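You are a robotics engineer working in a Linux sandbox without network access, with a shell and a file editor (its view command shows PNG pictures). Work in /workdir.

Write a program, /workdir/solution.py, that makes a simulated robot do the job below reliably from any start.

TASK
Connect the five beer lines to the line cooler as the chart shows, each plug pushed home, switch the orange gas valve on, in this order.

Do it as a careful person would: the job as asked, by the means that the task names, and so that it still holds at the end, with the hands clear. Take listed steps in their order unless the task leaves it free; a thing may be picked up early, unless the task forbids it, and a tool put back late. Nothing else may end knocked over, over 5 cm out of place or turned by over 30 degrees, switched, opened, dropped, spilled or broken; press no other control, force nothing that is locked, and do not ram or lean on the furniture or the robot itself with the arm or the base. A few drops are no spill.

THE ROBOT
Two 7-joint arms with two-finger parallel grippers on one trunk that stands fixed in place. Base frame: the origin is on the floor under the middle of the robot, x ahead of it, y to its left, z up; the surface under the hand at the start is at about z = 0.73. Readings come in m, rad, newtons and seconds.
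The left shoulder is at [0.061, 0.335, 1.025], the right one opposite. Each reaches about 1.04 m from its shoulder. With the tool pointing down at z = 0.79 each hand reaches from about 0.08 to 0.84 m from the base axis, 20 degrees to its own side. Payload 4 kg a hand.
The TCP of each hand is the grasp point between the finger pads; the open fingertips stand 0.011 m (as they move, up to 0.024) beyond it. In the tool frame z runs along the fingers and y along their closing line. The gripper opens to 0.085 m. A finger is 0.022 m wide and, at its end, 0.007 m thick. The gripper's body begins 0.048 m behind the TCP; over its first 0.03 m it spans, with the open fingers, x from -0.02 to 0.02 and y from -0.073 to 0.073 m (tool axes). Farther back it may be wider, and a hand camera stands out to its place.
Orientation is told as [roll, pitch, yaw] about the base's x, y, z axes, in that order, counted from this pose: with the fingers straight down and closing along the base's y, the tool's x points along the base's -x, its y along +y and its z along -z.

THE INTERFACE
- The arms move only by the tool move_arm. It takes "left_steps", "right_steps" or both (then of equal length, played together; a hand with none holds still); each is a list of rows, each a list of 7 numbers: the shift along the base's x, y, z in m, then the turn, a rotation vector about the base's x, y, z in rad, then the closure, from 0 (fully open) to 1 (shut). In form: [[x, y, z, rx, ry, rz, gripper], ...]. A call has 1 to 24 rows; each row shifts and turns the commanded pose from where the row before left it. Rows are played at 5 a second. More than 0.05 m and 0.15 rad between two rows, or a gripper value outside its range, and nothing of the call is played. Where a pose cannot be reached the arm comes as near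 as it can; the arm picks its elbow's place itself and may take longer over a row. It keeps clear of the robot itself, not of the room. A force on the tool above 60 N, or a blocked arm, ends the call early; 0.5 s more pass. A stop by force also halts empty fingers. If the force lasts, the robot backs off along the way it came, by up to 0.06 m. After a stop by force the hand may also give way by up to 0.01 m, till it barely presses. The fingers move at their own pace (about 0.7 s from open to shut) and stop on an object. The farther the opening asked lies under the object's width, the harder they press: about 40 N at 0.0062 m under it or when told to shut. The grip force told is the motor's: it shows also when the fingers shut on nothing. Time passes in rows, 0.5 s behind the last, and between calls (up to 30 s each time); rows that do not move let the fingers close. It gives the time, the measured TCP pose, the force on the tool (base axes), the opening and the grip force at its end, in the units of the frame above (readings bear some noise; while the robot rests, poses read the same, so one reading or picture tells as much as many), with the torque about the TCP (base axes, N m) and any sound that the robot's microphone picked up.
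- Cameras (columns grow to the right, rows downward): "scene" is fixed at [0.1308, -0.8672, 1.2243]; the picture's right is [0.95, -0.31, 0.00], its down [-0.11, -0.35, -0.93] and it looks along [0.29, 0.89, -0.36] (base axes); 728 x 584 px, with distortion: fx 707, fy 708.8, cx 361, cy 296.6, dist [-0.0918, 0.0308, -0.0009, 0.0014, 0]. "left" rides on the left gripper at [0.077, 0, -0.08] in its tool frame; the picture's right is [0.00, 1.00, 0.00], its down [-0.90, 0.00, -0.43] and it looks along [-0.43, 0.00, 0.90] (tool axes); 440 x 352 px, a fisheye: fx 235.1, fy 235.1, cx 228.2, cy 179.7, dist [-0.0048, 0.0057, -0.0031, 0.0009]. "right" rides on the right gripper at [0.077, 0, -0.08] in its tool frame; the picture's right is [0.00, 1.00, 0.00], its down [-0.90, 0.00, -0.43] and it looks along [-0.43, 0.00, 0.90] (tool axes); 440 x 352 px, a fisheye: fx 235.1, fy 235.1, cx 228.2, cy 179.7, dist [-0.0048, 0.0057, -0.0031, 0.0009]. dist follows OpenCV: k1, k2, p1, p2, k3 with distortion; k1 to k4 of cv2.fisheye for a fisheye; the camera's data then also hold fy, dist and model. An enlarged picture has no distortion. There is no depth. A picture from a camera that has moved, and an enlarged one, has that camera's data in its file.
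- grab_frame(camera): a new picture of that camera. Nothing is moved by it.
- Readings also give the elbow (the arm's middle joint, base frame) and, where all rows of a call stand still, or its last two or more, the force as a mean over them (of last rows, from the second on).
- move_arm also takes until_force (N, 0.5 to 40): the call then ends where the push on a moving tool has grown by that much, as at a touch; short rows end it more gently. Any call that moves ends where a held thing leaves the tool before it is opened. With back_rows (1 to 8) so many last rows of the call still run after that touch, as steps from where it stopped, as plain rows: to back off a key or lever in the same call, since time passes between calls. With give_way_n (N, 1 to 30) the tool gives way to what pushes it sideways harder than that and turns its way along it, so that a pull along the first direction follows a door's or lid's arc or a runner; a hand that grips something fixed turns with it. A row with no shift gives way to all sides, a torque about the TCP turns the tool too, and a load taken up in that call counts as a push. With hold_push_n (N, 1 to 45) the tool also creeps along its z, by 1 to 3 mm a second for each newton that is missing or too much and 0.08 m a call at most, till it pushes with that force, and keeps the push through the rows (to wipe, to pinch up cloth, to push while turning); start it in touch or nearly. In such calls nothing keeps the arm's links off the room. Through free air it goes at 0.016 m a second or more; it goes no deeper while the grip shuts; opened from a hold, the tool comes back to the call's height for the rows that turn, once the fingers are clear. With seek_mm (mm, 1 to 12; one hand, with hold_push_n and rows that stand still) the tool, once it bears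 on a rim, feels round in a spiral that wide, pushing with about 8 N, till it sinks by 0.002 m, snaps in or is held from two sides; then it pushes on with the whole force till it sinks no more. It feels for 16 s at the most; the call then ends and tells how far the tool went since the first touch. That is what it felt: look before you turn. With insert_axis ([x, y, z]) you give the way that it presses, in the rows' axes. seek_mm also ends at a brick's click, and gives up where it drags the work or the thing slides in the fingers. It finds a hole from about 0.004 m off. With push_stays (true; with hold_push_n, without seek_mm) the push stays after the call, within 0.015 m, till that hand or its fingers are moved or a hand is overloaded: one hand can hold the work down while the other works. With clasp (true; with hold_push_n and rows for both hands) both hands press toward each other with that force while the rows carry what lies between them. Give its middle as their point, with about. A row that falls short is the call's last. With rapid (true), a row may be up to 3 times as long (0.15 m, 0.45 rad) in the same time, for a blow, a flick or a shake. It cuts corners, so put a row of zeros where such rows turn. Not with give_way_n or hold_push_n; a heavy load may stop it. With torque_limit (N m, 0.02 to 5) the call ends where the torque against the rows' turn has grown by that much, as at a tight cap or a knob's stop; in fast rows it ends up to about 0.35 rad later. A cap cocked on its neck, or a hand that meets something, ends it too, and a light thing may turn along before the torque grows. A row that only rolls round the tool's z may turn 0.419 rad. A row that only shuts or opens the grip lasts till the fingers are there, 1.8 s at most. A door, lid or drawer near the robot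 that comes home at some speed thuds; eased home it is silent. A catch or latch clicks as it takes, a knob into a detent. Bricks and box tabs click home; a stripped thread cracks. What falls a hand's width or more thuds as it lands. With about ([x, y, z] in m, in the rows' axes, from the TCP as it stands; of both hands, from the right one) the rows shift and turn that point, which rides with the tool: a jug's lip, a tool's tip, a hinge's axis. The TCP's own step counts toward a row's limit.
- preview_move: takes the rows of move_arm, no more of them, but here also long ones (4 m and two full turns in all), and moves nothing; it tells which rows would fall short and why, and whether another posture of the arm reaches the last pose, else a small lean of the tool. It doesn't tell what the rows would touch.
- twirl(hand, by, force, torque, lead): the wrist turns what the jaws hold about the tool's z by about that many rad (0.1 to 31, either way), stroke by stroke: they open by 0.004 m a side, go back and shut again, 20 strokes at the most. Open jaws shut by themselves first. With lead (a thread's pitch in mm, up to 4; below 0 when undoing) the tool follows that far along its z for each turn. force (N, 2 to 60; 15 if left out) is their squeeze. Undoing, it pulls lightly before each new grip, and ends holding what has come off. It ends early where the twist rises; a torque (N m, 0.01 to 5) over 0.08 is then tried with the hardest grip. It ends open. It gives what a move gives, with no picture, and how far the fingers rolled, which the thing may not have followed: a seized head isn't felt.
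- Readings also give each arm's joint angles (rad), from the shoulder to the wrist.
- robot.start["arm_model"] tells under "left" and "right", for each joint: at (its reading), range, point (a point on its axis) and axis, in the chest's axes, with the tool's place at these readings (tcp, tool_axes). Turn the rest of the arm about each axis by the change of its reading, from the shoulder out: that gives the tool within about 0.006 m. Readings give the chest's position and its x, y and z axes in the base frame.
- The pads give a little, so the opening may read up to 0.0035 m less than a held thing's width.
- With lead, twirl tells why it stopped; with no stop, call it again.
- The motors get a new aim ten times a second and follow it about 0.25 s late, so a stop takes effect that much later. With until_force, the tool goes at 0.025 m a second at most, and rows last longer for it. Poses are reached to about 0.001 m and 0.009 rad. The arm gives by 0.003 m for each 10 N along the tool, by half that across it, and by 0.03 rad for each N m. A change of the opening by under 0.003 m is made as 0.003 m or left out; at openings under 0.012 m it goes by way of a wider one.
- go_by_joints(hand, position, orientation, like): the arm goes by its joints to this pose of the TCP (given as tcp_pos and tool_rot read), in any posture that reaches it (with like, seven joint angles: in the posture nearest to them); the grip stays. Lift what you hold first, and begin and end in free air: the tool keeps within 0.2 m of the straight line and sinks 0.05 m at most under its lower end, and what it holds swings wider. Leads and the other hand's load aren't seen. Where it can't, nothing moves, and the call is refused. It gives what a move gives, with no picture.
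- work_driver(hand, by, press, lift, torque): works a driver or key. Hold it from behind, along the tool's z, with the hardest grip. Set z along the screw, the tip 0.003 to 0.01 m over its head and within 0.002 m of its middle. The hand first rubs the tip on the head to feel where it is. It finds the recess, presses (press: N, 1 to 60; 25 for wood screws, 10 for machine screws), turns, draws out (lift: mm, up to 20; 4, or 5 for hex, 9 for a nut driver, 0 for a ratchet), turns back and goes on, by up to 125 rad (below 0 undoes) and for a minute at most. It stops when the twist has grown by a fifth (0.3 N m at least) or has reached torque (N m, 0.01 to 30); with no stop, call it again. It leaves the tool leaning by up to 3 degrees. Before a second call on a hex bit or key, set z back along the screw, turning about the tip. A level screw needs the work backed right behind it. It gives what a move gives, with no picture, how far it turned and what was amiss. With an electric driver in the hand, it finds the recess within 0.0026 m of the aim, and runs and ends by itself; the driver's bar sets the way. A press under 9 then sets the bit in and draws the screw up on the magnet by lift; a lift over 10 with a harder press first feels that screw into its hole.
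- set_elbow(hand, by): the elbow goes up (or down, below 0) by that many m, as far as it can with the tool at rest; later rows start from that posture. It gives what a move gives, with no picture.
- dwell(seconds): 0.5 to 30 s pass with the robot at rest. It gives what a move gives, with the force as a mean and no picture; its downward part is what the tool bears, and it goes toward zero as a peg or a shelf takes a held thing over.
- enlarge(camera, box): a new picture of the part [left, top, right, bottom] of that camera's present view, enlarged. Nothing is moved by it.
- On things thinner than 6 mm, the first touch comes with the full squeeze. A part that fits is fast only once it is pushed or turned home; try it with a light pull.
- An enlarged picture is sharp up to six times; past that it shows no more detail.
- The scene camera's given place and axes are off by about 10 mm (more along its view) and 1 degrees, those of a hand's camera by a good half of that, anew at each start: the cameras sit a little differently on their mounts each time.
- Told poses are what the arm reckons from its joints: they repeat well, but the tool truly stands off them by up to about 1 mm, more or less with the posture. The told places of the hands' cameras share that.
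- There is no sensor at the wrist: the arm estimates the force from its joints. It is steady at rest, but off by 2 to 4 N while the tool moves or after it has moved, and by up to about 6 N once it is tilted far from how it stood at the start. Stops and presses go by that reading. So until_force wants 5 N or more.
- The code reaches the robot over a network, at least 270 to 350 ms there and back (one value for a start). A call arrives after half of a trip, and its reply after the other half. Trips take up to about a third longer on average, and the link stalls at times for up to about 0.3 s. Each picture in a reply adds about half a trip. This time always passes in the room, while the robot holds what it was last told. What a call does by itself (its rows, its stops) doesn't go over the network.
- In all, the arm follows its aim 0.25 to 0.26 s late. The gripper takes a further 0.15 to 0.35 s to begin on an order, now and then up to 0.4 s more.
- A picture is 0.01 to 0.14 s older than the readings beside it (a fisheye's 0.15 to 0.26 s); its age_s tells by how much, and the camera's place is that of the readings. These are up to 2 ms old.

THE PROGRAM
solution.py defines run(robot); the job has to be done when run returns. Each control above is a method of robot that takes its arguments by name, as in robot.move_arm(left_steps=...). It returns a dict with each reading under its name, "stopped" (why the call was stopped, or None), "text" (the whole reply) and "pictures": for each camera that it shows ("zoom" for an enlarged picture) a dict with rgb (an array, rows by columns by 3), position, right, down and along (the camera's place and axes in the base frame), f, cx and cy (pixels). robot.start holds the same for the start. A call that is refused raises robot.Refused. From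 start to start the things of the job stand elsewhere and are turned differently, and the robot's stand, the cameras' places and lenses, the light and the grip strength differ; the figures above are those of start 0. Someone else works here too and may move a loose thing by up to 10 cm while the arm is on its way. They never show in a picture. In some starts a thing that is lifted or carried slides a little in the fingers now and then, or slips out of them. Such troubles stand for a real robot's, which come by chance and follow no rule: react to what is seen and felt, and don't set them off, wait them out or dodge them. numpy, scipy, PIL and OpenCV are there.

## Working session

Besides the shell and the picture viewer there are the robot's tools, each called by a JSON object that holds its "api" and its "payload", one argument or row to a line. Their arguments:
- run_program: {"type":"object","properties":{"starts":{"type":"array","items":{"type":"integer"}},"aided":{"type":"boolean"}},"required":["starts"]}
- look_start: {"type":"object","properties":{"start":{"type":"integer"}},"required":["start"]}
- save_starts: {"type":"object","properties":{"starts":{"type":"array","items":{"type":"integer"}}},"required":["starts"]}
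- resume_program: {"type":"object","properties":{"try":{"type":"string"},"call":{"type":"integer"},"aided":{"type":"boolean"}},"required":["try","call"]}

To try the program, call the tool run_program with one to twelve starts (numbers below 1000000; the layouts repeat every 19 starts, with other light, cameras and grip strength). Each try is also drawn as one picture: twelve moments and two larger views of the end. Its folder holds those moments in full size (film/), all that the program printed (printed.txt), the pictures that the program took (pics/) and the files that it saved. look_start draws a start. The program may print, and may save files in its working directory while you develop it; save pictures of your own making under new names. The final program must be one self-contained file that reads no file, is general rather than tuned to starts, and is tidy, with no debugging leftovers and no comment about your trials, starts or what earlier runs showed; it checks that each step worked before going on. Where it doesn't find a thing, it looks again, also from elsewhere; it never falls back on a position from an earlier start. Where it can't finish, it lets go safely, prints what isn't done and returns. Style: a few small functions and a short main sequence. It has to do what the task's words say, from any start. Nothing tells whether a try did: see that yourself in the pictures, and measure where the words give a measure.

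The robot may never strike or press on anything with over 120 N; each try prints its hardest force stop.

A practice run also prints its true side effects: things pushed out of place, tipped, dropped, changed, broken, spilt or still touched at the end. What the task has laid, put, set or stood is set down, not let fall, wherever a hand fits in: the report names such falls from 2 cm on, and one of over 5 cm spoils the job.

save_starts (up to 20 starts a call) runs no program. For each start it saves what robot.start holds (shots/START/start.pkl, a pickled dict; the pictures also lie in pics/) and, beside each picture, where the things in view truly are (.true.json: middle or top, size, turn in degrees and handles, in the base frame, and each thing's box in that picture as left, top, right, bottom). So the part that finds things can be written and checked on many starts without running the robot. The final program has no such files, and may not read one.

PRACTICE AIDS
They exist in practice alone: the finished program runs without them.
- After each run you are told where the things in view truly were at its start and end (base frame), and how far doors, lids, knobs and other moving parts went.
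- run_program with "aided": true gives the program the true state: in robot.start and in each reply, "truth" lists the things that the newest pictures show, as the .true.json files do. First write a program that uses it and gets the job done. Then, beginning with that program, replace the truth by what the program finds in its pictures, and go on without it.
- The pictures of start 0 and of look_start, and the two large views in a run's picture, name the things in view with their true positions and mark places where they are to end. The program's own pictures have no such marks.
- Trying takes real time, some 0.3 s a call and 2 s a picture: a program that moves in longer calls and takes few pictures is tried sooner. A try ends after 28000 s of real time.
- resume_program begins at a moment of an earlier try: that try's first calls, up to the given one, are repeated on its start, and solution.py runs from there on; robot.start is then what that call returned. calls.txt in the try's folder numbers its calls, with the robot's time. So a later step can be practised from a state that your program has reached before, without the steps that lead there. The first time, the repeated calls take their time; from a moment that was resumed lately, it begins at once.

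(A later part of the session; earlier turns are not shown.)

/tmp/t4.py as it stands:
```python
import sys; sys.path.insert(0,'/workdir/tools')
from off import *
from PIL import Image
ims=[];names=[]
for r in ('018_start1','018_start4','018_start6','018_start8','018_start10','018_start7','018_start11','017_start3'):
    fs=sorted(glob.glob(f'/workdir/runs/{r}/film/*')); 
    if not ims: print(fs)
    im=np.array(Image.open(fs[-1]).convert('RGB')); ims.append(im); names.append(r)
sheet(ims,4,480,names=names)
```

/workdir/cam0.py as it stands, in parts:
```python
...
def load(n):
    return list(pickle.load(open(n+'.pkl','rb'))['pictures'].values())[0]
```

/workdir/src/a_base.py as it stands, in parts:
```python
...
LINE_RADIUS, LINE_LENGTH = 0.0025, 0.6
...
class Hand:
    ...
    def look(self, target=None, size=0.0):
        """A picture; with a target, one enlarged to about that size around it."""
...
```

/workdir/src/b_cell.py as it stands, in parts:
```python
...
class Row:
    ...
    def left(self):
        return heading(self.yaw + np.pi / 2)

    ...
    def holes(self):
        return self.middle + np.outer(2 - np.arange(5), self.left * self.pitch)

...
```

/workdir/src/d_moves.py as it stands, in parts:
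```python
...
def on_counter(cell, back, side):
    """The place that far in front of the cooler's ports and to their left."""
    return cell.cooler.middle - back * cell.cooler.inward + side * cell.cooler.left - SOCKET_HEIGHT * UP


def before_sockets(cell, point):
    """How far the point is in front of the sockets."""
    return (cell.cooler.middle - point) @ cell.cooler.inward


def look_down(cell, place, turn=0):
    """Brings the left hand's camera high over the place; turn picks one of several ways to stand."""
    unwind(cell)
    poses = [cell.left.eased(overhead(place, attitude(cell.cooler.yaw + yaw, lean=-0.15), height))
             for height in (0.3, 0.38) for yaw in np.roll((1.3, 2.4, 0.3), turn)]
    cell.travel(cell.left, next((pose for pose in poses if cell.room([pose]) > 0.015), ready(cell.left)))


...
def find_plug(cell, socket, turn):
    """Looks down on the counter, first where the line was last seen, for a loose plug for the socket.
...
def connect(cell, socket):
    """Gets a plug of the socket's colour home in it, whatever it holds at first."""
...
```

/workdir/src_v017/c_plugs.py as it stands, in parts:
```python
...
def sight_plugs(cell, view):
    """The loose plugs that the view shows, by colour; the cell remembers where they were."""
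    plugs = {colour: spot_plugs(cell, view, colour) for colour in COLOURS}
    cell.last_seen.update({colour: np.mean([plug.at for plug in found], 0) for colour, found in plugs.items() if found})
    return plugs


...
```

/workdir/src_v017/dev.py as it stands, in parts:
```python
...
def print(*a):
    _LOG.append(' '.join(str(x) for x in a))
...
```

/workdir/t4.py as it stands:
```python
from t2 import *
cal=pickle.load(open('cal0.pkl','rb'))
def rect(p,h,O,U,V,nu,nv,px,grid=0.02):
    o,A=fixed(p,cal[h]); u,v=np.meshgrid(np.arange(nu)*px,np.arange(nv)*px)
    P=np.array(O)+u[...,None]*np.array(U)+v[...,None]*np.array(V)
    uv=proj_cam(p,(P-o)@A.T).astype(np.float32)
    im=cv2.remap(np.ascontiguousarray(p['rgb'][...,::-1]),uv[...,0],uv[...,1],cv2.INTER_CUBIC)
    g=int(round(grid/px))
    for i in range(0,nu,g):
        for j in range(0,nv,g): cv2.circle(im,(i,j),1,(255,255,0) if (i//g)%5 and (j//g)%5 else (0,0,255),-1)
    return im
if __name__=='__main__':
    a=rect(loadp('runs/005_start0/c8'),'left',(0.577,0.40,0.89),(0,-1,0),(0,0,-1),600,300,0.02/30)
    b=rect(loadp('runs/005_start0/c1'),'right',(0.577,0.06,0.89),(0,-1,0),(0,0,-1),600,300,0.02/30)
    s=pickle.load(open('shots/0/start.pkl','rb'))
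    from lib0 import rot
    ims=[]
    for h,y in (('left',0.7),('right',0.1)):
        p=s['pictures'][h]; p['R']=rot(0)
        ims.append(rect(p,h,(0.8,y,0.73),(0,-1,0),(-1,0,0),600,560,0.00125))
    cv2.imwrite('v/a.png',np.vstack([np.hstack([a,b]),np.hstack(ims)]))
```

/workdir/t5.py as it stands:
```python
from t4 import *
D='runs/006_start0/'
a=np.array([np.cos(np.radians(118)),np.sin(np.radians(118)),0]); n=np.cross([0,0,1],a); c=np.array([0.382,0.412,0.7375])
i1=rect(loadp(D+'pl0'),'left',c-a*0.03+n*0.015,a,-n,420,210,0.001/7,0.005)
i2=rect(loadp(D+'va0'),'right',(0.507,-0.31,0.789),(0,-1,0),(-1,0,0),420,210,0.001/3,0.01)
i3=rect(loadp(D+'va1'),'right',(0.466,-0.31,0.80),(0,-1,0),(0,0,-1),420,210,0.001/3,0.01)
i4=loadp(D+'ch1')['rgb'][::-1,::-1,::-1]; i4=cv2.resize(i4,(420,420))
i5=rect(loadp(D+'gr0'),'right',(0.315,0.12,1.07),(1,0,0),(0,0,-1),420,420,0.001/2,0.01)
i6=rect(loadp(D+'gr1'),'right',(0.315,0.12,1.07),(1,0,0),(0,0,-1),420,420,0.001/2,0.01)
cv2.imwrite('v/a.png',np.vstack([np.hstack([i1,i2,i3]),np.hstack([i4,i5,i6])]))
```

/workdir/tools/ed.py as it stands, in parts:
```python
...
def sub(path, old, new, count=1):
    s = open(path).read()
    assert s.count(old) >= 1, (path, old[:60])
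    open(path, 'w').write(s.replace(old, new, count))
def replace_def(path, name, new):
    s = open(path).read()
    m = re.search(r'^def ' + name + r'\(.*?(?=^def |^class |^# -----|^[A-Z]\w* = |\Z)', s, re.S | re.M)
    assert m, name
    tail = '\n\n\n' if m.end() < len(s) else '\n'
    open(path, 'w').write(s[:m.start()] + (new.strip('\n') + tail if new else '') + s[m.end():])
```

```bash
cd /workdir; diff runs/018_start1/solution.py solution.py; cat src/build.sh; cat tools/digest.py tools/show.py tools/off.py tools/ed.py tools/resume.py
```

```text
24c24
< LINE_RADIUS = 0.0025
---
> LINE_RADIUS, LINE_LENGTH = 0.0025, 0.6
1133c1133
<     cost = grasp.cost + landings(cell, [view], socket.colour, plug, grasp.pose, neighbours)[0].cost if grasp else 2
---
>     cost = grasp.cost + landings(cell, [view], socket.colour, plug, grasp.pose, neighbours)[0].cost if grasp else 0.15
1276a1277,1278
>     if snapped:
>         hand.play([shifted(hand.aim, 0.003 * inward)])
1363a1366,1399
> def far_socket_first(sockets, plugs):
>     """A line's sockets in the order that draws the line out, so that its spring doesn't shove the second plug about."""
>     middle = np.mean([plug.at - LINE_LENGTH / 4 * plug.axis for plug in plugs] or [sockets[1].hole], 0)
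>     return sorted(sockets, key=lambda socket: -np.linalg.norm(socket.hole - middle))
> 
> 
> def cover(sockets, places):
>     """How much the line between these sockets will be in the way of plugs at those places.
> 
>     It counts most close to the sockets, and near the counter's edge, where the line could push a plug off.
>     """
>     span, turn = sockets[1].hole - sockets[0].hole, np.linspace(0, np.pi, 40)
>     back = 0.42 * np.sqrt(LINE_LENGTH ** 2 - span @ span) * np.sin(turn)
>     course = sockets[0].hole + np.outer(1 - np.cos(turn), span / 2) - np.outer(back, sockets[0].row.inward)
>     weight = 1 + 6 * np.exp(-back / 0.05) + 12 * np.exp((back - COUNTER_DEPTH) / 0.05)
>     return sum(np.max(weight * np.exp(-np.square((course - at)[:, :2] / 0.06).sum(1))) for at in places)
> 
> 
> def plan_order(lines, plugs):
>     """All sockets, in the order in which the connected lines least cover the plugs that are still loose."""
>     ends = {colour: far_socket_first(sockets, plugs[colour]) for colour, sockets in lines.items()}
>     places = {colour: [at for plug in plugs[colour] for at in (plug.at, towed(plug.at, ends[colour][0]))]
>               for colour in lines}
>     order = min(itertools.permutations(lines), key=lambda colours: sum(
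>         cover(lines[first], places[later]) for first, later in itertools.combinations(colours, 2)))
>     return [socket for colour in order for socket in ends[colour]]
> 
> 
> def towed(at, socket):
>     """Where a plug that lies there comes to lie when the other end of its line is taken to the socket."""
>     way = (socket.plug(0.06).at - at) * (1, 1, 0)
>     return at + unit(way) * max(np.linalg.norm(way) - 0.85 * LINE_LENGTH, 0)
> 
> 
1365c1401
<     """Connects first the lines whose plugs lie where the connected lines will come to hang."""
---
>     plugs = dict.fromkeys(lines, [])
1368,1375c1404,1408
<         sight_plugs(cell, cell.left.look())
<     slack, waiting = on_counter(cell, 0.2, -0.24), list(lines)
<     while waiting:
<         colour = min(waiting, key=lambda name: np.linalg.norm(cell.last_seen.get(name, slack + 1) - slack))
<         waiting.remove(colour)
<         for socket in lines[colour]:
<             print('=== SOCKET', socket.colour, socket.hole)  # DEV
<             connect(cell, socket)
---
>         seen = sight_plugs(cell, cell.left.look())
>         plugs = {colour: max(plugs[colour], seen[colour], key=len) for colour in lines}
>     for socket in plan_order(lines, plugs):
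>         print('=== SOCKET', socket.colour, socket.hole)  # DEV
>         connect(cell, socket)
1411a1445
>     plan = cv2.morphologyEx(plan, cv2.MORPH_CLOSE, cv2.getStructuringElement(cv2.MORPH_ELLIPSE, (13, 13)))
1421,1424c1455,1462
< def sight_handle(cell, near, turn=-0.8):
<     """The handle as seen from straight above, or None."""
<     cell.travel(cell.right, overhead(near, attitude(cell.rail.yaw + turn, lean=-0.15), 0.25))
<     return spot_handle(cell, cell.right.look(near, 0.2))
---
> def sight_handle(cell, near):
>     """The handle as seen from straight above, or else from a little aside, out of the glare; or None."""
>     for back, side in ((0, 0), (0, 0.07), (0.07, 0), (0, -0.07)):
>         over = near - back * cell.rail.inward + side * cell.rail.left
>         cell.travel(cell.right, overhead(over, attitude(cell.rail.yaw - 0.8, lean=-0.15), 0.25))
>         if handle := spot_handle(cell, cell.right.look(near, 0.2)):
>             return handle
>     return None
1470,1471c1508,1509
<     for attempt in range(5):
<         handle = sight_handle(cell, cell.valve.pivot + 0.015 * heading(on - np.pi / 4), -0.8 + 0.3 * attempt)
---
>     for _ in range(5):
>         handle = sight_handle(cell, cell.valve.pivot + 0.015 * heading(on - np.pi / 4))
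1473c1511
<             continue
---
>             raise CannotFinish("the gas valve's handle can't be seen")
cd /workdir/src; cat a_base.py b_cell.py c_plugs.py d_moves.py $(ls e_valve.py 2>/dev/null) ${1:-m_main.py} dev.py > ../solution.py; python3 -c "import ast;ast.parse(open('/workdir/solution.py').read())"
"""digest.py RUN [from view] [to view]: one line per attempt."""
import sys,re
run=sys.argv[1]; lo=int(sys.argv[2]) if len(sys.argv)>2 else 0; hi=int(sys.argv[3]) if len(sys.argv)>3 else 999
out=[];cur='';n=0;nf=0
def flush():
    global cur
    if cur and lo<=n<=hi: print(cur)
    cur=''
for l in open(f'/workdir/runs/{run}/log.txt'):
    l=l.rstrip()
    if m:=re.match(r'  PIC v(\d+)_(\w+) call (\d+)',l): n=int(m[1]); call=m[3]; nf+=m[2]=='find_plug'; continue
    if l.startswith('==='): flush(); cur=re.sub(r'\[ ?[\d.]+ +([-\d.]+).*',lambda m:m[1][:5],l); flush()
    elif m:=re.match(r'  find_plug -> \[(.*?)\] yaw (\S+) rise \S+ ?(?:err \[(.*?)\] tilt (\S+))?',l):
        flush(); p=[float(x) for x in m[1].split()]; e=[round(float(x)) for x in (m[3] or '').split()]
        cur=f' v{n}/c{call}{"("+str(nf)+" looks)" if nf>1 else ""} {p[0]:.3f},{p[1]:.3f} y{m[2]}'+(f' ERR{e} t{m[4]}' if e and max(map(abs,e))>3 else ''); nf=0
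    elif l.startswith('  find_plug -> None'): flush(); cur=f' v{n}/c{call} NOTFOUND'; nf=0
    elif l.startswith('  close_in -> None'): cur+=' CI-None'
    elif l.startswith('HOLD'): cur+=' '+re.sub(r'(\.\d\d)\d+',r'\1',re.sub(r' +',' ',l))
    elif (m:=re.match(r'HOLE .* (\S+)$',l)) and m[1]!='0': cur+=' tipped'+m[1]
    elif m:=re.match(r'  close_in -> \[(.*?)\] yaw (\S+) rise (\S+) ?(?:err \[(.*?)\] tilt \S+)? grasp \[(.*?)\]',l):
        e=[round(float(x)) for x in (m[4] or '').split()]; z=float(m[1].split()[2])
        cur+=f' ci'+(f' z+{1000*z-737.5:.0f}' if z>0.74 else '')+(f' r{m[3]}' if abs(float(m[3]))>3 else '')+(f' ERR{e}' if e and max(map(abs,e))>2 else '')+(f' flip{m[5].split()[2]}' if float(m[5].split()[2])<0 else '')
    elif m:=re.match(r'WAYS \[\((.*?)\)',l): cur+=' w('+m[1].replace(' ','').replace('0.0,','0,')+')'
    elif l.startswith('PULL'): cur+=' PULL['+re.sub(r'(\.\d\d)\d+',r'\1',re.sub(r' +',' ',l.split('[')[-1]))
    elif l.startswith('  seize -> False'): cur+=' SEIZE-F'
    elif m:=re.match(r'SLID \[(.*?)\] ?(?:err \[(.*?)\])?',l):
        d=[round(float(x)) for x in m[1].split()]; e=[round(float(x)) for x in (m[2] or '').split()]
        cur+=' h'+(f'{d}' if max(map(abs,d))>1 else '')+(f'ERR{e}' if e and max(map(abs,e))>2 else '')
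    elif l.startswith('  measure_held -> None'): cur+='-None'
    elif l.startswith('RIM'): cur+=' '+re.sub(r' +',' ',l)
    elif m:=re.match(r'PUSHED \[ *(\S+).* (\w+)$',l): cur+=f' push{m[1]} {m[2]}'
    elif l.startswith(('FAILED','SUCCESS','REFUSED','Not done','LEFT','LAG','NOTE')): flush(); print(l)
    elif m:=re.match(r'HOME (\w+) \[(.*?)\] (.*)',l): cur+=f' {m[1][:3]}{float(m[2].split()[0]):+.1f}'+(m[3] if float(re.findall(r'[\d.]+',m[3])[0])>0.1 else '')
    elif m:=re.match(r'   m\d+ \S+ (\w+) (\w) n(\d+) .* F \[.*?\] (\S+) sw',l):
        if m[1]=='seize' and m[3]=='3' and not 0.014<float(m[4])<0.0155: cur+=f' gap{1000*float(m[4]):.0f}'
        if (h:=re.search(r'heard: ([a-z, ]+)',l)) and h[1].strip()!='snap': cur+=f' HEARD({h[1].strip()} in {m[1]})'
        if 'left the tool' in l: cur+=f' LOST({m[1]})'
        elif 'stopped in' in l and m[1] not in ('enter',): cur+=f' STOP({m[1]})'
        if m[1]=='lay_down' and 'LAY' not in cur[-40:]: cur+=' LAY'
        if m[1]=='rearrange' and n>20: cur+=' ~'
        if 'out of reach' in l: cur+=f' REACH({m[1]})'
flush()
import sys; sys.path.insert(0,'/workdir/tools')
from off import *
S,C,d=int(sys.argv[1]),int(sys.argv[2]),sys.argv[3]
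fs=[glob.glob(f'/workdir/runs/{d}/v{int(n):03d}_*')[0] for n in sys.argv[4:]]
sheet([view(f).rgb[::-1,::-1] for f in fs],C,S,names=[os.path.basename(f)[:-4] for f in fs])
import pickle, numpy as np, sys, glob, os, cv2
np.set_printoptions(precision=4,suppress=True,linewidth=200)
def load_src(parts='a_base b_cell c_plugs d_moves e_valve'):
    g={}
    for p in parts.split():
        f=f'/workdir/src/{p}.py'
        if os.path.exists(f): exec(compile(open(f).read(),f,'exec'),g)
    return g
G=load_src(); G['_err']=G['_pl']=lambda *a:''; globals().update({k:v for k,v in G.items() if not k.startswith('__')})
def view(path):
    d=pickle.load(open(glob.glob(path+'*')[0] if not path.endswith('.pkl') else path,'rb'))
    v=View(d['picture'],d['tool'],d['mount'],any(k in glob.glob(path+'*')[0] for k in ('pick_up','take_aim','sight_socket'))); v.d=d; v.name=os.path.basename(path); return v
def sheet(ims,cols,S=440,out='/workdir/v/a.png',names=None):
    o=[]
    for i,a in enumerate(ims):
        a=np.clip(a,0,255).astype(np.uint8)
        if a.ndim==2: a=np.dstack([a]*3)
        k=S/max(a.shape[:2]); a=cv2.resize(np.ascontiguousarray(a),None,fx=k,fy=k,interpolation=cv2.INTER_AREA if k<1 else cv2.INTER_LINEAR)
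        b=np.zeros((S,S,3),np.uint8); b[:min(S,a.shape[0]),:min(S,a.shape[1])]=a[:S,:S]
        if names: cv2.putText(b,str(names[i]),(3,S-5),0,0.45,(255,255,255),1)
        o.append(b)
    while len(o)%cols: o.append(np.zeros_like(o[0]))
    cv2.imwrite(out,np.vstack([np.hstack(o[i:i+cols]) for i in range(0,len(o),cols)])[...,::-1])
def cell_from(v):
    s=v.d['cell']; c=Cell.__new__(Cell); c.cooler,c.rail=[Row(*r) for r in s['rows']]; c.fixtures=[Box(*b) for b in s['fixtures']]
    c.filled={Socket(c.rail if r else c.cooler,n,col) for r,n,col in s['filled']}; c.last_seen={}; c.misses=[]
    c.left,c.right=c.hands=[Hand.__new__(Hand) for _ in range(2)]
    for h,sh in zip(c.hands,s['shoulders']): h.shoulder=sh
    return c
import re
def sub(path, old, new, count=1):
    s = open(path).read()
    assert s.count(old) >= 1, (path, old[:60])
    open(path, 'w').write(s.replace(old, new, count))
def replace_def(path, name, new):
    s = open(path).read()
    m = re.search(r'^def ' + name + r'\(.*?(?=^def |^class |^# -----|^[A-Z]\w* = |\Z)', s, re.S | re.M)
    assert m, name
    tail = '\n\n\n' if m.end() < len(s) else '\n'
    open(path, 'w').write(s[:m.start()] + (new.strip('\n') + tail if new else '') + s[m.end():])
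"""resume.py RUNDIR VIEWNUM [sockets to do]: builds a solution.py that goes on from the moment of that view."""
import sys,glob,pickle,re,os,subprocess,base64,numpy as np
run,n=sys.argv[1],int(sys.argv[2]); count=int(sys.argv[3]) if len(sys.argv)>3 else 99
f=glob.glob(f'/workdir/runs/{run}/v{n:03d}_*')[0]; d=pickle.load(open(f,'rb'))
k=int(run.split('start')[1]); p=f'/workdir/runs/{run}/start_info.pkl'
S=pickle.load(open(p if os.path.exists(p) else f'/workdir/shots/{k%19}/start.pkl','rb'))
pics={h:dict(f=S['pictures'][h]['f'],cx=S['pictures'][h]['cx'],cy=S['pictures'][h]['cy'],shape=S['pictures'][h].get('shape') or S['pictures'][h]['rgb'].shape) for h in ('left','right')}
blob=base64.b64encode(pickle.dumps((d['cell'],S['arm_model'],pics))).decode()
open('/workdir/src/m_resume.py','w').write(f'''

def run(robot):
    import base64
    s, model, pics = _pk.loads(base64.b64decode("{blob}"))
    robot.start.update(arm_model=model, pictures={{h: dict(p, rgb=np.zeros(p['shape'])) for h, p in pics.items()}})
    robot.start.setdefault('chest position', [0, 0, 1.0247])
    c = cell = Cell(robot)
    c.cooler, c.rail = [Row(*r) for r in s['rows']]; c.fixtures = [Box(*b) for b in s['fixtures']]
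    c.filled = {{Socket(c.rail if r else c.cooler, n, col) for r, n, col in s['filled']}}; c.last_seen = s['last_seen']; c.valve = Valve(*s['valve'])
    for h, m, sh in zip(c.hands, s['mounts'], s['shoulders']): h.mount = m; h.shoulder = sh
    c.left.opening = WIDE_GAP; park(cell)
    lines = {{col: (Socket(c.cooler, p, col), Socket(c.rail, i, col)) for i, (col, p) in enumerate(zip(COLOURS, (1, 3, 0, 4, 2)))}}
    try:
        half = [col for col in lines if sum(x in c.filled for x in lines[col]) == 1]
        for col in half:
            for x in lines[col]:
                if x not in c.filled: print('=== SOCKET', col, x.hole); connect(cell, x)
        if {count} > 1:
            connect_lines(cell, {{col: l for col, l in lines.items() if l[0] not in c.filled}})
            check_lines(cell, lines); switch_on(cell)
        print('SUCCESS')
    except CannotFinish as e:
        print('FAILED', e)
    unwind(cell); cell.travel(cell.left, ready(cell.left))
''')
subprocess.run(['sh','/workdir/src/build.sh','m_resume.py'])
print([l for l in open(f'/workdir/runs/{run}/log.txt') if f'PIC v{n:03d}_' in l])
```

```bash
cd /workdir; ls shots | head -30; ls shots/0 shots/0/*; ls runs/018_start9 | grep -v pkl; ls runs/018_start9/film; cat /tmp/t5.py
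```

```text
0
1
10
11
12
13
14
15
16
17
18
2
3
4
5
6
7
8
9
shots/0/start.pkl

shots/0:
pics
start.pkl

shots/0/pics:
000_left.json
000_left.png
000_left.true.json
000_right.json
000_right.png
000_right.true.json
000_scene.json
000_scene.png
000_scene.true.json
calls.txt
film
film.png
log.txt
pics
printed.txt
solution.py
00_0s.png
01_42s.png
02_86s.png
03_141s.png
04_227s.png
05_321s.png
06_462s.png
07_633s.png
08_872s.png
09_1021s.png
10_1203s.png
11_1342s.png
import sys,json,time; sys.path.insert(0,'/workdir/tools')
from off import *
for k in range(19):
    T={}
    for f in glob.glob(f'/workdir/shots/{k}/pics/*.true.json'):
        J=json.load(open(f)); J=J if isinstance(J,list) else J.get('things',J)
        for t in J: T[(t['name'],tuple(t['centre']))]=t
    v=[t for t in T.values() if 'valve' in t['name']]
    if not v: print(k,'no valve'); continue
    xf=v[0]['pivot'][0]+0.105; yc=v[0]['pivot'][1]+0.575
    cooler=Row(np.array([xf,yc,0.77]),0,0.05); rail=Row(np.array([xf,yc-0.34,0.77]),0,0.06)
    lines={c:(Socket(cooler,p,c),Socket(rail,i,c)) for i,(c,p) in enumerate(zip(COLOURS,(1,3,0,4,2)))}
    plugs={}
    for c in COLOURS:
        mid=[np.array(t['centre']) for t in T.values() if t['name']==c+' line']
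        plugs[c]=[Plug(np.array(t['centre']),unit((np.array(t['centre'])-mid[0])*(1,1,0))) for t in T.values() if t['name']==c+' plug']
    t0=time.time(); o=plan_order(lines,plugs)
    print(k,f'{xf:.3f} {yc:.2f}',' '.join(s.colour[:3]+('R' if s.row is rail else 'C') for s in o[::2]),'|',' '.join(f"{c[0]}:"+','.join(f'{100*(xf-p.at[0]):.0f}/{100*(p.at[1]-yc):.0f}' for p in plugs[c]) for c in COLOURS), f'{time.time()-t0:.1f}')
```

View /workdir/runs/018_start9/film.png

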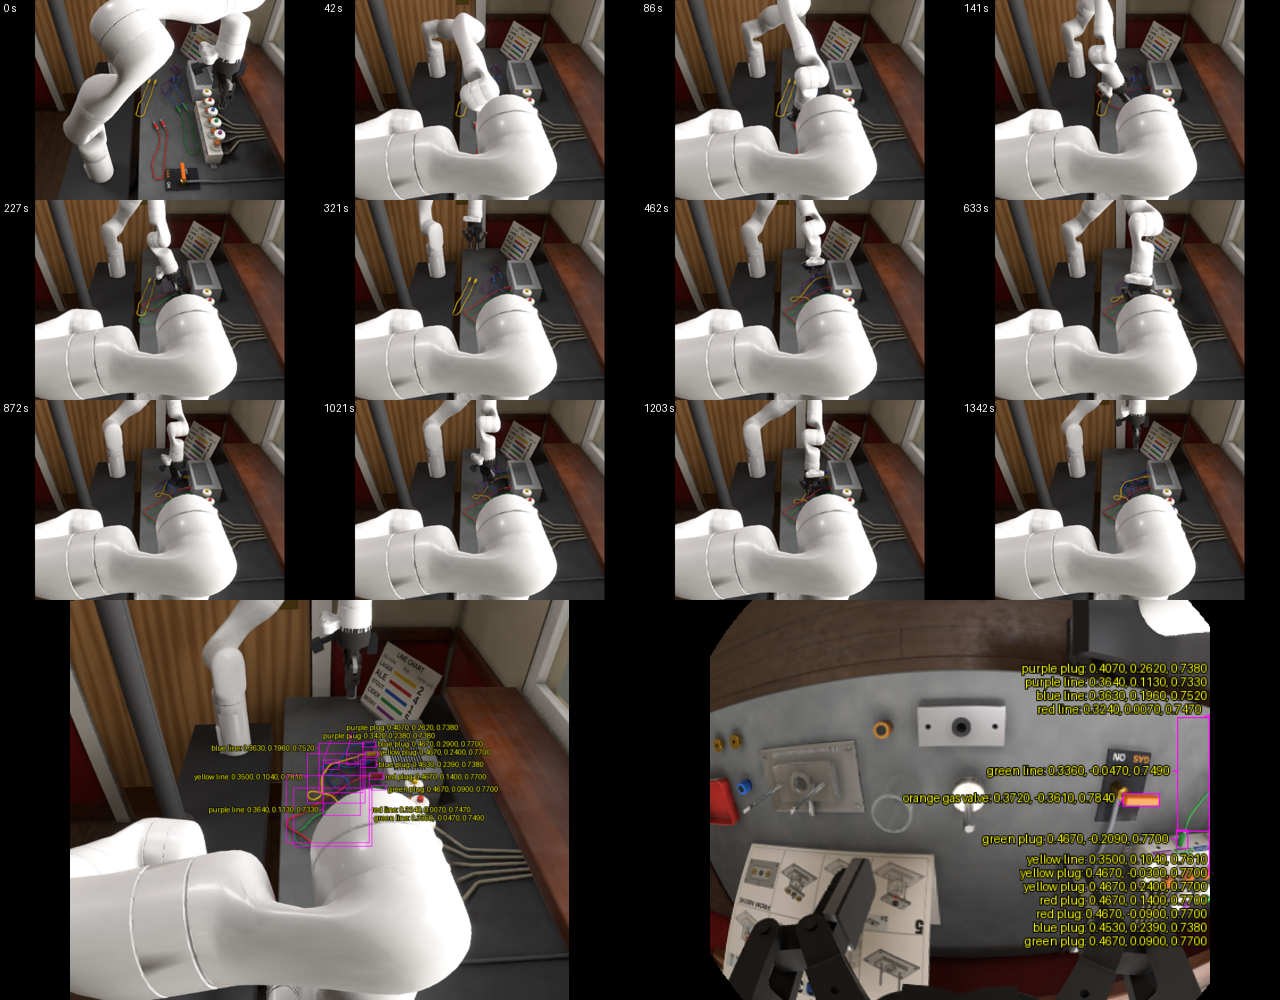

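```bash
cd /workdir; python3 /tmp/t5.py; python3 tools/digest.py 018_start9 | cut -c1-260
```

```text
0 0.577 0.19 redC greC purR bluR yelR | y:23/21,19/22 r:20/-30,17/-32 b:7/14,3/14 g:11/-21,7/-22 p:15/8,12/7 0.1
1 0.477 0.19 redC greC purR yelC bluR | y:23/5,20/3 r:19/-29,16/-29 b:3/21,-1/21 g:10/-20,6/-19 p:15/19,11/20 0.1
2 0.477 0.24 redC greC purR bluR yelR | y:23/17,20/17 r:21/-30,18/-27 b:7/13,4/14 g:9/-26,6/-24 p:15/7,12/7 0.1
3 0.527 0.24 redC greC purR bluR yelR | y:19/21,16/23 r:23/-18,19/-17 b:7/7,3/7 g:14/-24,10/-24 p:16/12,12/12 0.1
4 0.477 0.19 redC greC purR bluR yelR | y:20/22,17/23 r:24/-25,20/-25 b:3/17,-0/18 g:9/-31,6/-32 p:16/12,13/14 0.1
5 0.477 0.24 redC greC purR bluR yelR | y:23/12,21/13 r:21/-22,17/-23 b:8/20,5/21 g:6/-21,3/-21 p:15/16,13/15 0.1
6 0.477 0.24 redC greC purR bluR yelR | y:23/18,20/18 r:20/-24,16/-23 b:4/19,2/19 g:6/-24,3/-24 p:14/18,7/14 0.1
7 0.477 0.24 redC greC purR bluR yelR | y:24/14,21/14 r:23/-33,20/-32 b:8/19,5/20 g:10/-29,7/-30 p:16/6,13/7 0.1
8 0.477 0.29 redC greC purR yelC bluR | y:18/5,16/5 r:24/-31,20/-30 b:1/20,-3/20 g:11/-29,8/-29 p:10/19,7/18 0.1
9 0.477 0.19 redC greC purR bluR yelC | y:23/6,19/5 r:20/-28,17/-27 b:8/8,5/8 g:8/-17,5/-16 p:8/19,5/21 0.1
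10 0.527 0.19 redC greC purR bluR yelR | y:23/20,18/22 r:23/-20,20/-21 b:4/21,1/22 g:9/-22,5/-24 p:17/13,13/14 0.1
11 0.527 0.29 redC greC purR bluR yelR | y:16/22,12/23 r:28/-31,23/-22 b:7/10,3/10 g:11/-19,8/-21 p:20/3,12/6 0.1
12 0.527 0.29 redC greC purR yelC bluR | y:22/5,19/6 r:25/-21,21/-20 b:7/18,4/17 g:10/-19,7/-20 p:18/19,14/18 0.1
13 0.527 0.24 redC greC purR yelR bluR | y:23/8,20/7 r:19/-23,16/-21 b:4/18,0/19 g:7/-21,3/-21 p:21/16,17/17 0.1
14 0.527 0.19 redC greC purR bluR yelR | y:20/23,17/23 r:22/-18,18/-17 b:2/19,-1/19 g:9/-29,6/-29 p:16/15,12/16 0.1
15 0.477 0.24 redC greC bluR purR yelR | y:12/24,9/25 r:21/-31,17/-31 b:8/4,4/5 g:13/-23,10/-24 p:16/10,13/10 0.1
16 0.577 0.24 redC greC purR bluR yelR | y:24/17,21/19 r:19/-16,16/-17 b:7/13,2/10 g:7/-24,3/-24 p:11/21,7/20 0.1
17 0.527 0.29 redC greC purR bluR yelR | y:23/20,20/22 r:24/-16,21/-17 b:4/18,1/19 g:11/-24,8/-22 p:16/15,12/13 0.1
18 0.477 0.14 redC greC purR bluR yelR | y:26/10,21/12 r:22/-31,19/-29 b:9/9,6/7 g:11/-26,8/-27 p:15/16,13/17 0.1
=== SOCKET red 0.141
 v21/c44 0.279,-0.093 y110 ci w(0,0,0,0.024,0.0) h h push-12.3 True
=== SOCKET red -0.08
 v25/c64 0.386,0.036 y29 ci w(0.14,-0.036,0,0.024,0.06) h[1, 2, 0] h RIM [-12.1 0.7 -0.3] push-23.6 True
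=== SOCKET green 0.091
 v29/c85 0.410,0.015 y99 ci w(0.05,0,0,0.019,0.037) h h push-14.6 True
=== SOCKET green -0.20
 v33/c106 0.448,0.041 y74 CI-None HOLD [ 0.41 -0.02 0.73] [ 1. -1. 0.] gap4 PULL[-0.07 -0.04 0. ]
 v36/c118 0.447,-0.027 y24 ci w(0,0,0,0.024,0.0) h[0, 2, 0] h push-17.7 True
=== SOCKET yellow 0.241
 v40/c139 0.283,0.249 y69 ci w(0,0,0,0.024,0.0) h h push-18.4 True
=== SOCKET yellow -0.02
 ~
 v44/c161 0.234,0.373 y77 CI-None HOLD [0.23 0.37 0.73] [0. 0. 0.] PULL[ 0.03 -0.05 0. ]
 v47/c174 0.265,0.331 y77 ci w(0.02,0,0,0.019,0.0) h h push-21. True
=== SOCKET blue 0.291
 v51/c196 0.394,0.266 y91 ci w(0.49,-0.012,0,0.019,0.045) HOLD [0.39 0.22 0.73] [0. 0. 0.] gap4 PULL[-0.11 -0.05 0. ] ~
 v55/c213 0.247,0.207 y128 ci w(0,0,0,0.024,0.0) h[2, 1, -2]ERR[-3, 3, -1] h[2, 1, -2]ERR[4, 1, -2] push-21.2 True
=== SOCKET blue -0.14
 v59/c235 0.438,0.297 y88 CI-None HOLD [0.41 0.22 0.73] [ 2. -3. 0.] STOP(seize) gap2 PULL[-0.03 -0.08 0. ]
 v77/c269 NOTFOUND
NOTE fetch 28 [0.3772 0.0999 0.7331]
 HOLD [0.37 0.24 0.73] [-2. 2. 0.] STOP(seize) gap3 PULL[0.02 0.05 0. ]
 v92/c300(13 looks) 0.464,0.301 y75 CI-None HOLD [0.39 0.21 0.73] [ 4. -14. 0.] gap0 SEIZE-F
 v106/c327(12 looks) 0.461,0.285 y-114 ERR[-5, -9, -1] t82 CI-None HOLD [0.37 0.20 0.73] [0. 0. 0.] gap0 SEIZE-F ~
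 v115/c350(7 looks) 0.456,0.279 y-120 ERR[-4, -5, -1] t78 ~ HOLD [0.40 0.21 0.73] [-4. 13. 0.] gap0 SEIZE-F
 v118/c363 0.427,0.292 y70 CI-None HOLD [0.36 0.22 0.73] [-1. 3. 0.] STOP(seize) SEIZE-F
 v121/c373 0.446,0.315 y75 HOLD [0.39 0.23 0.73] [-1. 3. 0.] STOP(seize) gap0 SEIZE-F
 v124/c385 0.432,0.237 y28 ci z+3 r-7.1 w(0.1,-0.024,0,0.024,0.047) h[13, 1, 2]ERR[-6, -2, 2]-None LAY PULL[-0.06 -0.06 0. ] STOP(lay_down)
 v128/c400 0.424,0.259 y38 ci r-4.1 w(0.38,0,-0.03,0.019,0.043) STOP(seize) SEIZE-F
 v130/c408 0.436,0.254 y32 HOLD [0.40 0.23 0.73] [-0. 1. 0.] STOP(seize) gap4 PULL[-0.05 -0.07 0. ]
 v133/c420 0.449,0.274 y33 CI-None HOLD [0.35 0.24 0.73] [ 0. -2. 0.] gap4 PULL[-0.03 -0.17 0. ]
 v136/c433 0.456,0.280 y-127 ERR[-6, -5, 0] t84 CI-None HOLD [0.34 0.17 0.73] [0. 0. 0.] STOP(seize) gap0 SEIZE-F
 v143/c451(5 looks) 0.462,0.305 y62 CI-None HOLD [0.41 0.24 0.73] [-1. 2. 0.] STOP(seize) SEIZE-F
 v161/c483 NOTFOUND
NOTE fetch 32 [0.4624 0.107  0.7331]
 HOLD [0.36 0.15 0.73] [0. 0. 0.] STOP(seize) gap0 SEIZE-F
 v173/c508(10 looks) 0.459,0.286 y71 CI-None HOLD [0.35 0.18 0.73] [0. 0. 0.] gap3 PULL[-0.16 -0.07 0. ] STOP(pull)
 v186/c535(11 looks) 0.465,0.301 y78 CI-None HOLD [0.38 0.16 0.73] [15. 7. 0.] STOP(seize) gap4 PULL[-0.17 -0.03 0. ] STOP(pull)
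FAILED the blue line could not be connected
```

```bash
cd /workdir; cat > /tmp/t6.py <<'EOF'
import re,glob,pickle,numpy as np,sys
rows={}
for run in sorted(glob.glob('/workdir/runs/01[4789]_*')+glob.glob('/workdir/runs/02*_*')):
    L=open(run+'/log.txt').read().split('\n')
    f=sorted(glob.glob(run+'/v*.pkl'))
    d=pickle.load(open(f[-1],'rb'))
    if not d['cell']: continue
    xf,yc=d['cell']['rows'][0][0][:2]
    cur=None; items=[]
    for l in L:
        if m:=re.match(r'=== SOCKET (\w+) \[ *(\S+) +(\S+)',l):
            cur=dict(col=m[1],rail=float(m[3])<yc-0.16,tries=[]); items.append(cur)
        elif l.startswith('=== AMISS'): cur=None
        elif cur and (m:=re.match(r'  find_plug -> \[(.*?)\] yaw (\S+)',l)):
            p=[float(x) for x in m[1].split()]; cur['tries'].append(f'{100*(xf-p[0]):.0f}/{100*(p[1]-yc):.0f}@{m[2]}')
        elif cur and l.startswith('  find_plug -> None'): cur['tries'].append('--')
    for k,(a,b) in enumerate(zip(items[::2],items[1::2])):
        rows.setdefault((a['col'],a['rail']),[]).append(f"{run.split('/')[-1]:12s} #{k} 1st({len(a['tries'])}) {' '.join(a['tries'][:3]):38s} 2nd({len(b['tries'])}) {' '.join(b['tries'][:5])}")
for k in sorted(rows):
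    print(k[0],'rail first' if k[1] else 'cooler first')
    for r in rows[k]: print('  ',r)
EOF
python3 /tmp/t6.py
```

```text
blue cooler first
   014_start18  #2 1st(1) 9/9@58                                 2nd(4) 2/11@67 2/5@45 2/5@45 3/2@31
   014_start3   #2 1st(1) 7/6@90                                 2nd(3) 1/7@-88 1/7@91 3/5@41
   014_start5   #4 1st(1) 10/8@87                                2nd(1) 12/-2@115
   017_start18  #2 1st(1) 9/9@58                                 2nd(4) 3/10@68 2/6@58 2/1@43 5/-11@-17
   017_start2   #3 1st(2) 4/13@108 9/20@113                      2nd(1) 12/22@69
   017_start3   #2 1st(1) 7/7@87                                 2nd(2) 2/6@54 5/-9@-10
   018_start1   #4 1st(2) -1/21@107 14/15@146                    2nd(1) 17/15@126
   018_start10  #4 1st(2) 0/22@112 15/15@146                     2nd(1) 18/12@176
   018_start11  #3 1st(1) 7/10@95                                2nd(4) 2/10@81 2/16@43 5/9@43 4/5@8
   018_start4   #3 1st(2) -0/17@78 11/16@106                     2nd(1) 11/20@64
   018_start6   #4 1st(5) 2/18@95 4/18@81 2/18@95                2nd(1) 4/16@49
   018_start7   #4 1st(1) 5/19@94                                2nd(4) 9/21@34 7/16@24 7/16@24 7/25@29
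   018_start8   #4 1st(1) 0/20@77                                2nd(4) 3/15@56 3/17@15 -- 16/21@108
   018_start9   #3 1st(2) 8/8@91 23/2@128                        2nd(16) 4/11@88 -- 1/11@75 2/9@-114 2/9@-120
blue rail first
   019_start13  #3 1st(2) 0/19@102 9/17@118                      2nd(1) 13/7@94
   019_start14  #3 1st(2) 0/17@80 9/16@106                       2nd(1) 15/7@100
   019_start18  #3 1st(4) 6/-3@106 7/-2@98 4/1@110               2nd(2) 3/5@75 11/4@102
   019_start6   #3 1st(4) 2/18@93 4/18@82 2/18@97                2nd(1) 16/16@103
   019_start9   #3 1st(2) 3/10@97 6/20@100                       2nd(1) 16/5@114
green cooler first
   014_start11  #1 1st(12) 10/-22@93 7/-23@84 11/-22@93           2nd(1) 18/-24@-88
   014_start18  #1 1st(1) 11/-26@68                              2nd(1) 4/-24@-32
   014_start3   #1 1st(4) 13/-25@96 9/-23@15 13/-11@36           2nd(1) 9/-5@52
   014_start5   #1 1st(4) 6/-22@99 6/-22@99 7/-22@100            2nd(1) 3/-21@40
   014_start7   #1 1st(2) 10/-29@65 11/-29@71                    2nd(12) 5/-26@-32 5/-17@26 5/-16@16 2/-34@-66 2/-34@-66
   017_start11  #1 1st(1) 11/-20@54                              2nd(16) 8/-22@61 15/-41@-76 15/-41@-75 15/-41@-73 14/-41@-72
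   017_start18  #1 1st(1) 11/-26@68                              2nd(1) 4/-24@-29
   017_start2   #1 1st(1) 9/-26@126                              2nd(2) 9/-13@166 19/-5@170
   017_start3   #1 1st(1) 14/-25@96                              2nd(2) 10/-23@44 5/-25@-24
   017_start7   #1 1st(1) 10/-29@65                              2nd(2) 5/-26@-34 9/-26@-48
   018_start1   #1 1st(1) 8/-20@82                               2nd(1) 3/-21@34
   018_start10  #1 1st(1) 9/-23@62                               2nd(1) 3/-24@-3
   018_start11  #1 1st(1) 11/-20@54                              2nd(2) 8/-22@60 3/-24@15
   018_start4   #1 1st(1) 9/-31@78                               2nd(1) 6/-31@-45
   018_start6   #1 1st(2) 6/-24@95 13/-29@91                     2nd(1) 3/-23@2
   018_start7   #1 1st(1) 10/-29@64                              2nd(2) 5/-26@-36 9/-26@-51
   018_start8   #1 1st(1) 11/-30@96                              2nd(1) 7/-29@-31
   018_start9   #1 1st(1) 7/-18@99                               2nd(2) 3/-15@74 3/-22@24
   019_start14  #1 1st(1) 9/-30@95                               2nd(1) 5/-27@-20
   019_start16  #0 1st(1) 7/-24@91                               2nd(2) 2/-22@64 3/-30@-20
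   019_start17  #1 1st(1) 11/-24@119                             2nd(1) 3/-22@28
   019_start18  #1 1st(1) 11/-26@68                              2nd(1) 4/-24@-33
   019_start6   #1 1st(2) 6/-24@95 13/-29@92                     2nd(1) 3/-24@1
   019_start8   #1 1st(1) 11/-30@96                              2nd(1) 7/-29@-31
   019_start9   #1 1st(1) 7/-18@99                               2nd(2) 3/-15@75 3/-23@20
purple cooler first
   014_start18  #4 1st(1) 15/15@81                               2nd(12) 13/16@69 13/16@70 8/-42@-101 13/-41@-108 12/-41@-44
   014_start3   #3 1st(1) 12/11@70                               2nd(10) 16/14@63 17/13@59 19/12@52 16/8@46 19/8@52
   014_start5   #3 1st(1) 14/15@79                               2nd(1) 10/18@82
   017_start18  #4 1st(3) 13/16@79 15/16@73 13/17@80             2nd(2) 17/20@56 19/14@61
   017_start2   #2 1st(2) 18/8@66 18/3@76                        2nd(3) 19/11@67 8/7@15 8/7@67
   017_start3   #3 1st(1) 12/12@78                               2nd(2) 16/12@64 12/8@49
   017_start7   #2 1st(1) 13/7@110                               2nd(1) 18/10@86
   018_start1   #3 1st(1) 11/20@112                              2nd(2) 14/24@51 10/20@50
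   018_start10  #2 1st(1) 13/14@92                               2nd(2) 17/13@74 14/-41@-92
   018_start11  #2 1st(1) 21/3@127                               2nd(2) 11/7@81 18/-40@-153
   018_start4   #2 1st(1) 13/13@111                              2nd(1) 16/12@90
   018_start6   #2 1st(1) 7/14@67                                2nd(5) 16/15@58 12/11@43 11/7@30 11/7@30 12/6@34
   018_start7   #2 1st(1) 13/7@110                               2nd(1) 18/10@85
   018_start8   #3 1st(1) 8/16@79                                2nd(2) 11/18@43 9/12@41
purple rail first
   019_start13  #1 1st(1) 17/16@92                               2nd(2) 15/2@81 15/-1@96
   019_start14  #2 1st(1) 12/16@107                              2nd(2) 16/1@101 13/-9@121
   019_start17  #2 1st(1) 13/13@71                               2nd(16) -- -- -- -- --
   019_start18  #2 1st(1) 13/16@80                               2nd(3) 20/1@92 10/-3@87 10/-3@86
   019_start6   #2 1st(1) 7/14@67                                2nd(1) 19/2@77
   019_start8   #2 1st(1) 7/17@68                                2nd(1) 12/-4@69
   019_start9   #2 1st(2) 5/20@117 14/19@128                     2nd(1) 20/-5@130
red cooler first
   014_start0   #0 1st(1) 20/-30@57                              2nd(1) 18/-37@-69
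   014_start11  #0 1st(1) 28/-31@163                             2nd(2) 20/-29@-46 12/-38@-58
   014_start18  #0 1st(1) 22/-32@120                             2nd(1) 14/-23@-8
   014_start3   #0 1st(1) 23/-19@102                             2nd(2) 19/-18@101 10/-29@-26
   014_start5   #0 1st(1) 21/-23@74                              2nd(1) 3/-11@18
   014_start7   #0 1st(1) 23/-33@102                             2nd(2) 14/-29@-53 15/-35@-75
   017_start11  #0 1st(1) 28/-31@163                             2nd(1) 22/-33@-25
   017_start18  #0 1st(1) 22/-32@120                             2nd(1) 14/-23@-10
   017_start2   #0 1st(1) 20/-30@151                             2nd(1) 9/-20@-71
   017_start3   #0 1st(1) 23/-19@103                             2nd(2) 20/-17@43 19/-24@-46
   017_start7   #0 1st(1) 23/-33@102                             2nd(1) 14/-29@-53
   018_start1   #0 1st(1) 19/-29@84                              2nd(1) 2/-14@5
   018_start10  #0 1st(1) 23/-20@66                              2nd(1) 21/-32@-74
   018_start11  #0 1st(1) 28/-31@163                             2nd(1) 22/-33@-26
   018_start4   #0 1st(1) 24/-26@95                              2nd(1) 11/-11@77
   018_start6   #0 1st(1) 20/-25@113                             2nd(1) 3/-12@15
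   018_start7   #0 1st(1) 23/-33@102                             2nd(1) 16/-30@-68
   018_start8   #0 1st(1) 23/-31@96                              2nd(2) 17/-11@94 18/-14@53
   018_start9   #0 1st(1) 20/-28@110                             2nd(1) 9/-15@29
   019_start13  #0 1st(1) 19/-24@104                             2nd(1) 14/-26@-20
   019_start14  #0 1st(1) 22/-19@102                             2nd(1) 19/-28@-63
   019_start17  #0 1st(1) 25/-16@70                              2nd(1) 22/-27@-78
   019_start18  #0 1st(1) 22/-31@120                             2nd(1) 13/-22@-5
   019_start6   #0 1st(1) 20/-25@113                             2nd(1) 3/-12@14
   019_start8   #0 1st(1) 23/-31@96                              2nd(2) 17/-12@99 18/-14@64
   019_start9   #0 1st(1) 20/-28@110                             2nd(1) 9/-15@29
yellow cooler first
   014_start18  #3 1st(2) 24/10@115 24/10@115                    2nd(1) 22/14@124
   014_start3   #4 1st(1) 19/3@106                               2nd(1) 14/5@143
   014_start5   #2 1st(1) 23/11@146                              2nd(2) 21/20@76 16/24@73
   017_start18  #3 1st(1) 22/12@92                               2nd(1) 26/12@131
   017_start2   #4 1st(2) 21/16@58 10/9@34                       2nd(2) 24/19@68 11/12@71
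   017_start3   #4 1st(1) 16/6@110                               2nd(1) 23/6@121
   017_start7   #3 1st(1) 21/14@91                               2nd(16) 26/18@84 26/18@84 26/18@84 26/18@84 26/18@84
   018_start1   #2 1st(1) 24/4@74                                2nd(1) 10/0@58
   018_start10  #3 1st(1) 20/-6@112                              2nd(1) 22/-38@-90
   018_start11  #4 1st(1) 12/22@100                              2nd(1) 15/27@50
   018_start4   #4 1st(1) 17/23@106                              2nd(1) 19/27@89
   018_start6   #3 1st(1) 19/12@105                              2nd(1) 23/11@107
   018_start7   #3 1st(1) 21/14@91                               2nd(2) 25/18@80 20/15@86
   018_start8   #2 1st(1) 18/6@101                               2nd(1) 11/9@95
   018_start9   #2 1st(1) 19/6@69                                2nd(2) 24/18@77 21/14@77
   019_start8   #3 1st(4) 24/-2@117 24/-2@115 26/-2@113          2nd(16) -- -- -- -- --
yellow rail first
   019_start13  #2 1st(1) 24/6@83                                2nd(6) 6/-1@56 5/-2@60 5/-0@65 3/-2@54 5/-1@55
   019_start14  #4 1st(1) 17/22@86                               2nd(1) 25/14@92
   019_start18  #4 1st(3) 25/-4@122 21/-5@108 22/-5@120          2nd(1) 29/-6@158
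   019_start6   #4 1st(5) 15/8@93 13/9@87 15/7@115               2nd(1) 8/2@76
```

```bash
cd /workdir; cp -r src src_v019; cat > /tmp/e1.py <<'EOF'
import sys; sys.path.insert(0,'/workdir/tools')
from ed import *
D='/workdir/src/d_moves.py'
for n in ('far_socket_first','cover','plan_order','towed'): replace_def(D,n,'')
sub('/workdir/src/a_base.py','LINE_RADIUS, LINE_LENGTH = 0.0025, 0.6','LINE_RADIUS = 0.0025')
sub(D,'if grasp else 0.15','if grasp else 2')
replace_def(D,'connect_lines','''
def in_order(cell, sockets):
    """A line's two sockets, the port first unless its plugs lie close before the cooler.

    A line's spring draws the second plug toward the first, which would then trap it under the ports.
    """
    at = cell.last_seen.get(sockets[0].colour, cell.rail.middle)
    close = before_sockets(cell, at) < 0.09 and (at - cell.cooler.holes[4]) @ cell.cooler.left > 0
    return sockets[::-1] if close else sockets


def connect_lines(cell, lines):
    """Connects first the lines whose plugs lie where the connected lines will come to hang."""
    for side in (0.15, -0.25):
        look_down(cell, on_counter(cell, 0.14, side))
        sight_plugs(cell, cell.left.look())
    for colour, sockets in lines.items():
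        if colour not in cell.last_seen:
            find_plug(cell, sockets[0], 1)
    slack, waiting = on_counter(cell, 0.2, -0.24), list(lines)
    while waiting:
        colour = min(waiting, key=lambda name: np.linalg.norm(cell.last_seen.get(name, slack + 1) - slack))
        waiting.remove(colour)
        for socket in in_order(cell, lines[colour]):
            print('=== SOCKET', socket.colour, socket.hole)  # DEV
            connect(cell, socket)
''')
EOF
python3 /tmp/e1.py; python3 tools/digest.py 019_start6 | cut -c1-400 | tail -22; python3 tools/show.py 420 3 019_start16 19 20 21; grep -n "PIC v0[12][0-9]" runs/019_start16/log.txt | head -14
```

```text
 ~
 v44/c169 0.291,0.263 y77 ci r-3.3 w(0.28,-0.036,-0.03,0.024,0.06) STOP(seize) h[2, 1, 0]ERR[0, 6, -5] hERR[3, 1, -4] push-24.7 False pur+1.8[0.661] pur-0.4[0.135]
=== SOCKET blue -0.09
 v50/c199 0.452,0.421 y93 ERR[-4, 0, 0] t90 CI-None HOLD [0.45 0.42 0.73 ] [0. 0. 0.] STOP(seize) SEIZE-F
 v53/c209 0.439,0.422 y82 HOLD [0.43 0.42 0.73 ] [0. 0. 0.] STOP(seize) SEIZE-F
 v56/c219 0.456,0.421 y97 CI-None HOLD [0.46 0.38 0.73 ] [-2. -1. 0.] gap4 PULL[-0.08 -0.01 0. ]
 v59/c231 0.352,0.403 y130 ci w(0.09,-0.012,0,0.019,0.033) h h push-14.4 True
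=== SOCKET blue 0.340
 v63/c253 0.320,0.397 y103 ci w(0,0,0,0.024,0.0) h h push-24.1 True
=== SOCKET yellow 0.020
 v67/c275 0.331,0.324 y93 ci w(0.17,-0.036,0,0.024,0.06) gap4 LAY PULL[-0.01 -0.05 0. ] ~
 v70/c291 0.343,0.326 y87 ci w(0.1,0.012,0,0.024,0.0) STOP(seize) SEIZE-F
 v72/c299 0.329,0.311 y115 HOLD [0.32 0.31 0.73 ] [0. 0. 0.] PULL[-0.02 -0.05 0. ] ~
 v75/c314 0.310,0.295 y101 HOLD [0.31 0.29 0.73 ] [0. 0. 0.] PULL[-0.01 -0.08 0. ] ~
 v78/c330 0.360,0.286 y100 ci r-5.3 w(0.16,0.036,0,0.024,0.0) h h push-18.4 True
=== SOCKET yellow 0.290
 ~
 v82/c354 0.393,0.264 y76 ci w(0.24,0.012,0.03,0.019,0.031) h h push-15.3 True blu+0.8 yel+0.6[0.128] pur-0.1[0.579] pur+3.9[0.137] pur-6.8 red+0.5[0.141] gre+0.2 yel+0.7[0.148] red+0.3[0.119] blu+0.1[0.123] gre+0.1[0.101] pur+0.2
=== AMISS purple 0.240
 pur+0.1[0.582] pur+3.9[0.136] pur-6.8 gap0 SEIZE-F pur-0.1[0.569] pur+3.9[0.136] pur-7.0 gap0 SEIZE-F pur+0.1[0.577] pur+3.9[0.137] pur-6.9 gap0 SEIZE-F pur-0.1[0.571] pur+4.0[0.14] pur-6.5 gap0 SEIZE-F pur+0.0[0.573] pur+3.7[0.151] pur-6.6 gap0 SEIZE-F pur-0.2[0.572] pur+3.5[0.156] pur-6.5 gap0 SEIZE-F pur-0.0[0.572] pur+3.3[0.164] pur-6.5 gap0 SEIZE-F pur-0.1[0.575] pur+3.5[0.163] pur-6.8 gap0 
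FAILED the purple line could not be connected
 ~
26:  PIC v010_survey_row call 22
28:  PIC v011_survey_row call 24
30:  PIC v012_survey_row call 26
32:  PIC v013_survey_row call 28
34:  PIC v014_survey_row call 30
36:  PIC v015_survey_row call 32
38:  PIC v016_survey_row call 34
40:  PIC v017_survey_row call 36
42:  PIC v018_read_chart call 38
43:  PIC v019_read_chart call 39
45:  PIC v020_connect_lines call 41
47:  PIC v021_connect_lines call 43
50:  PIC v022_find_plug call 45
53:  PIC v023_close_in call 47
```

```bash
cd /workdir; ls runs/019_start6 | grep -E "v04[4-9]|v08[5-9]|v09[0-3]"; python3 tools/show.py 330 4 019_start6 45 46 47 48 49 88 89 90; cp v/a.png v/b.png; python3 tools/show.py 640 2 019_start16 20 21
```

```text
v044_find_plug.pkl
v045_close_in.pkl
v046_pick_up.pkl
v047_take_aim.pkl
v048_sight_socket.pkl
v049_sight_socket.pkl
v085_take_aim.pkl
v086_sight_socket.pkl
v087_sight_socket.pkl
v088_sight_socket.pkl
v089_sight_socket.pkl
v090_sight_socket.pkl
v091_sight_socket.pkl
v092_sight_socket.pkl
v093_sight_socket.pkl
```

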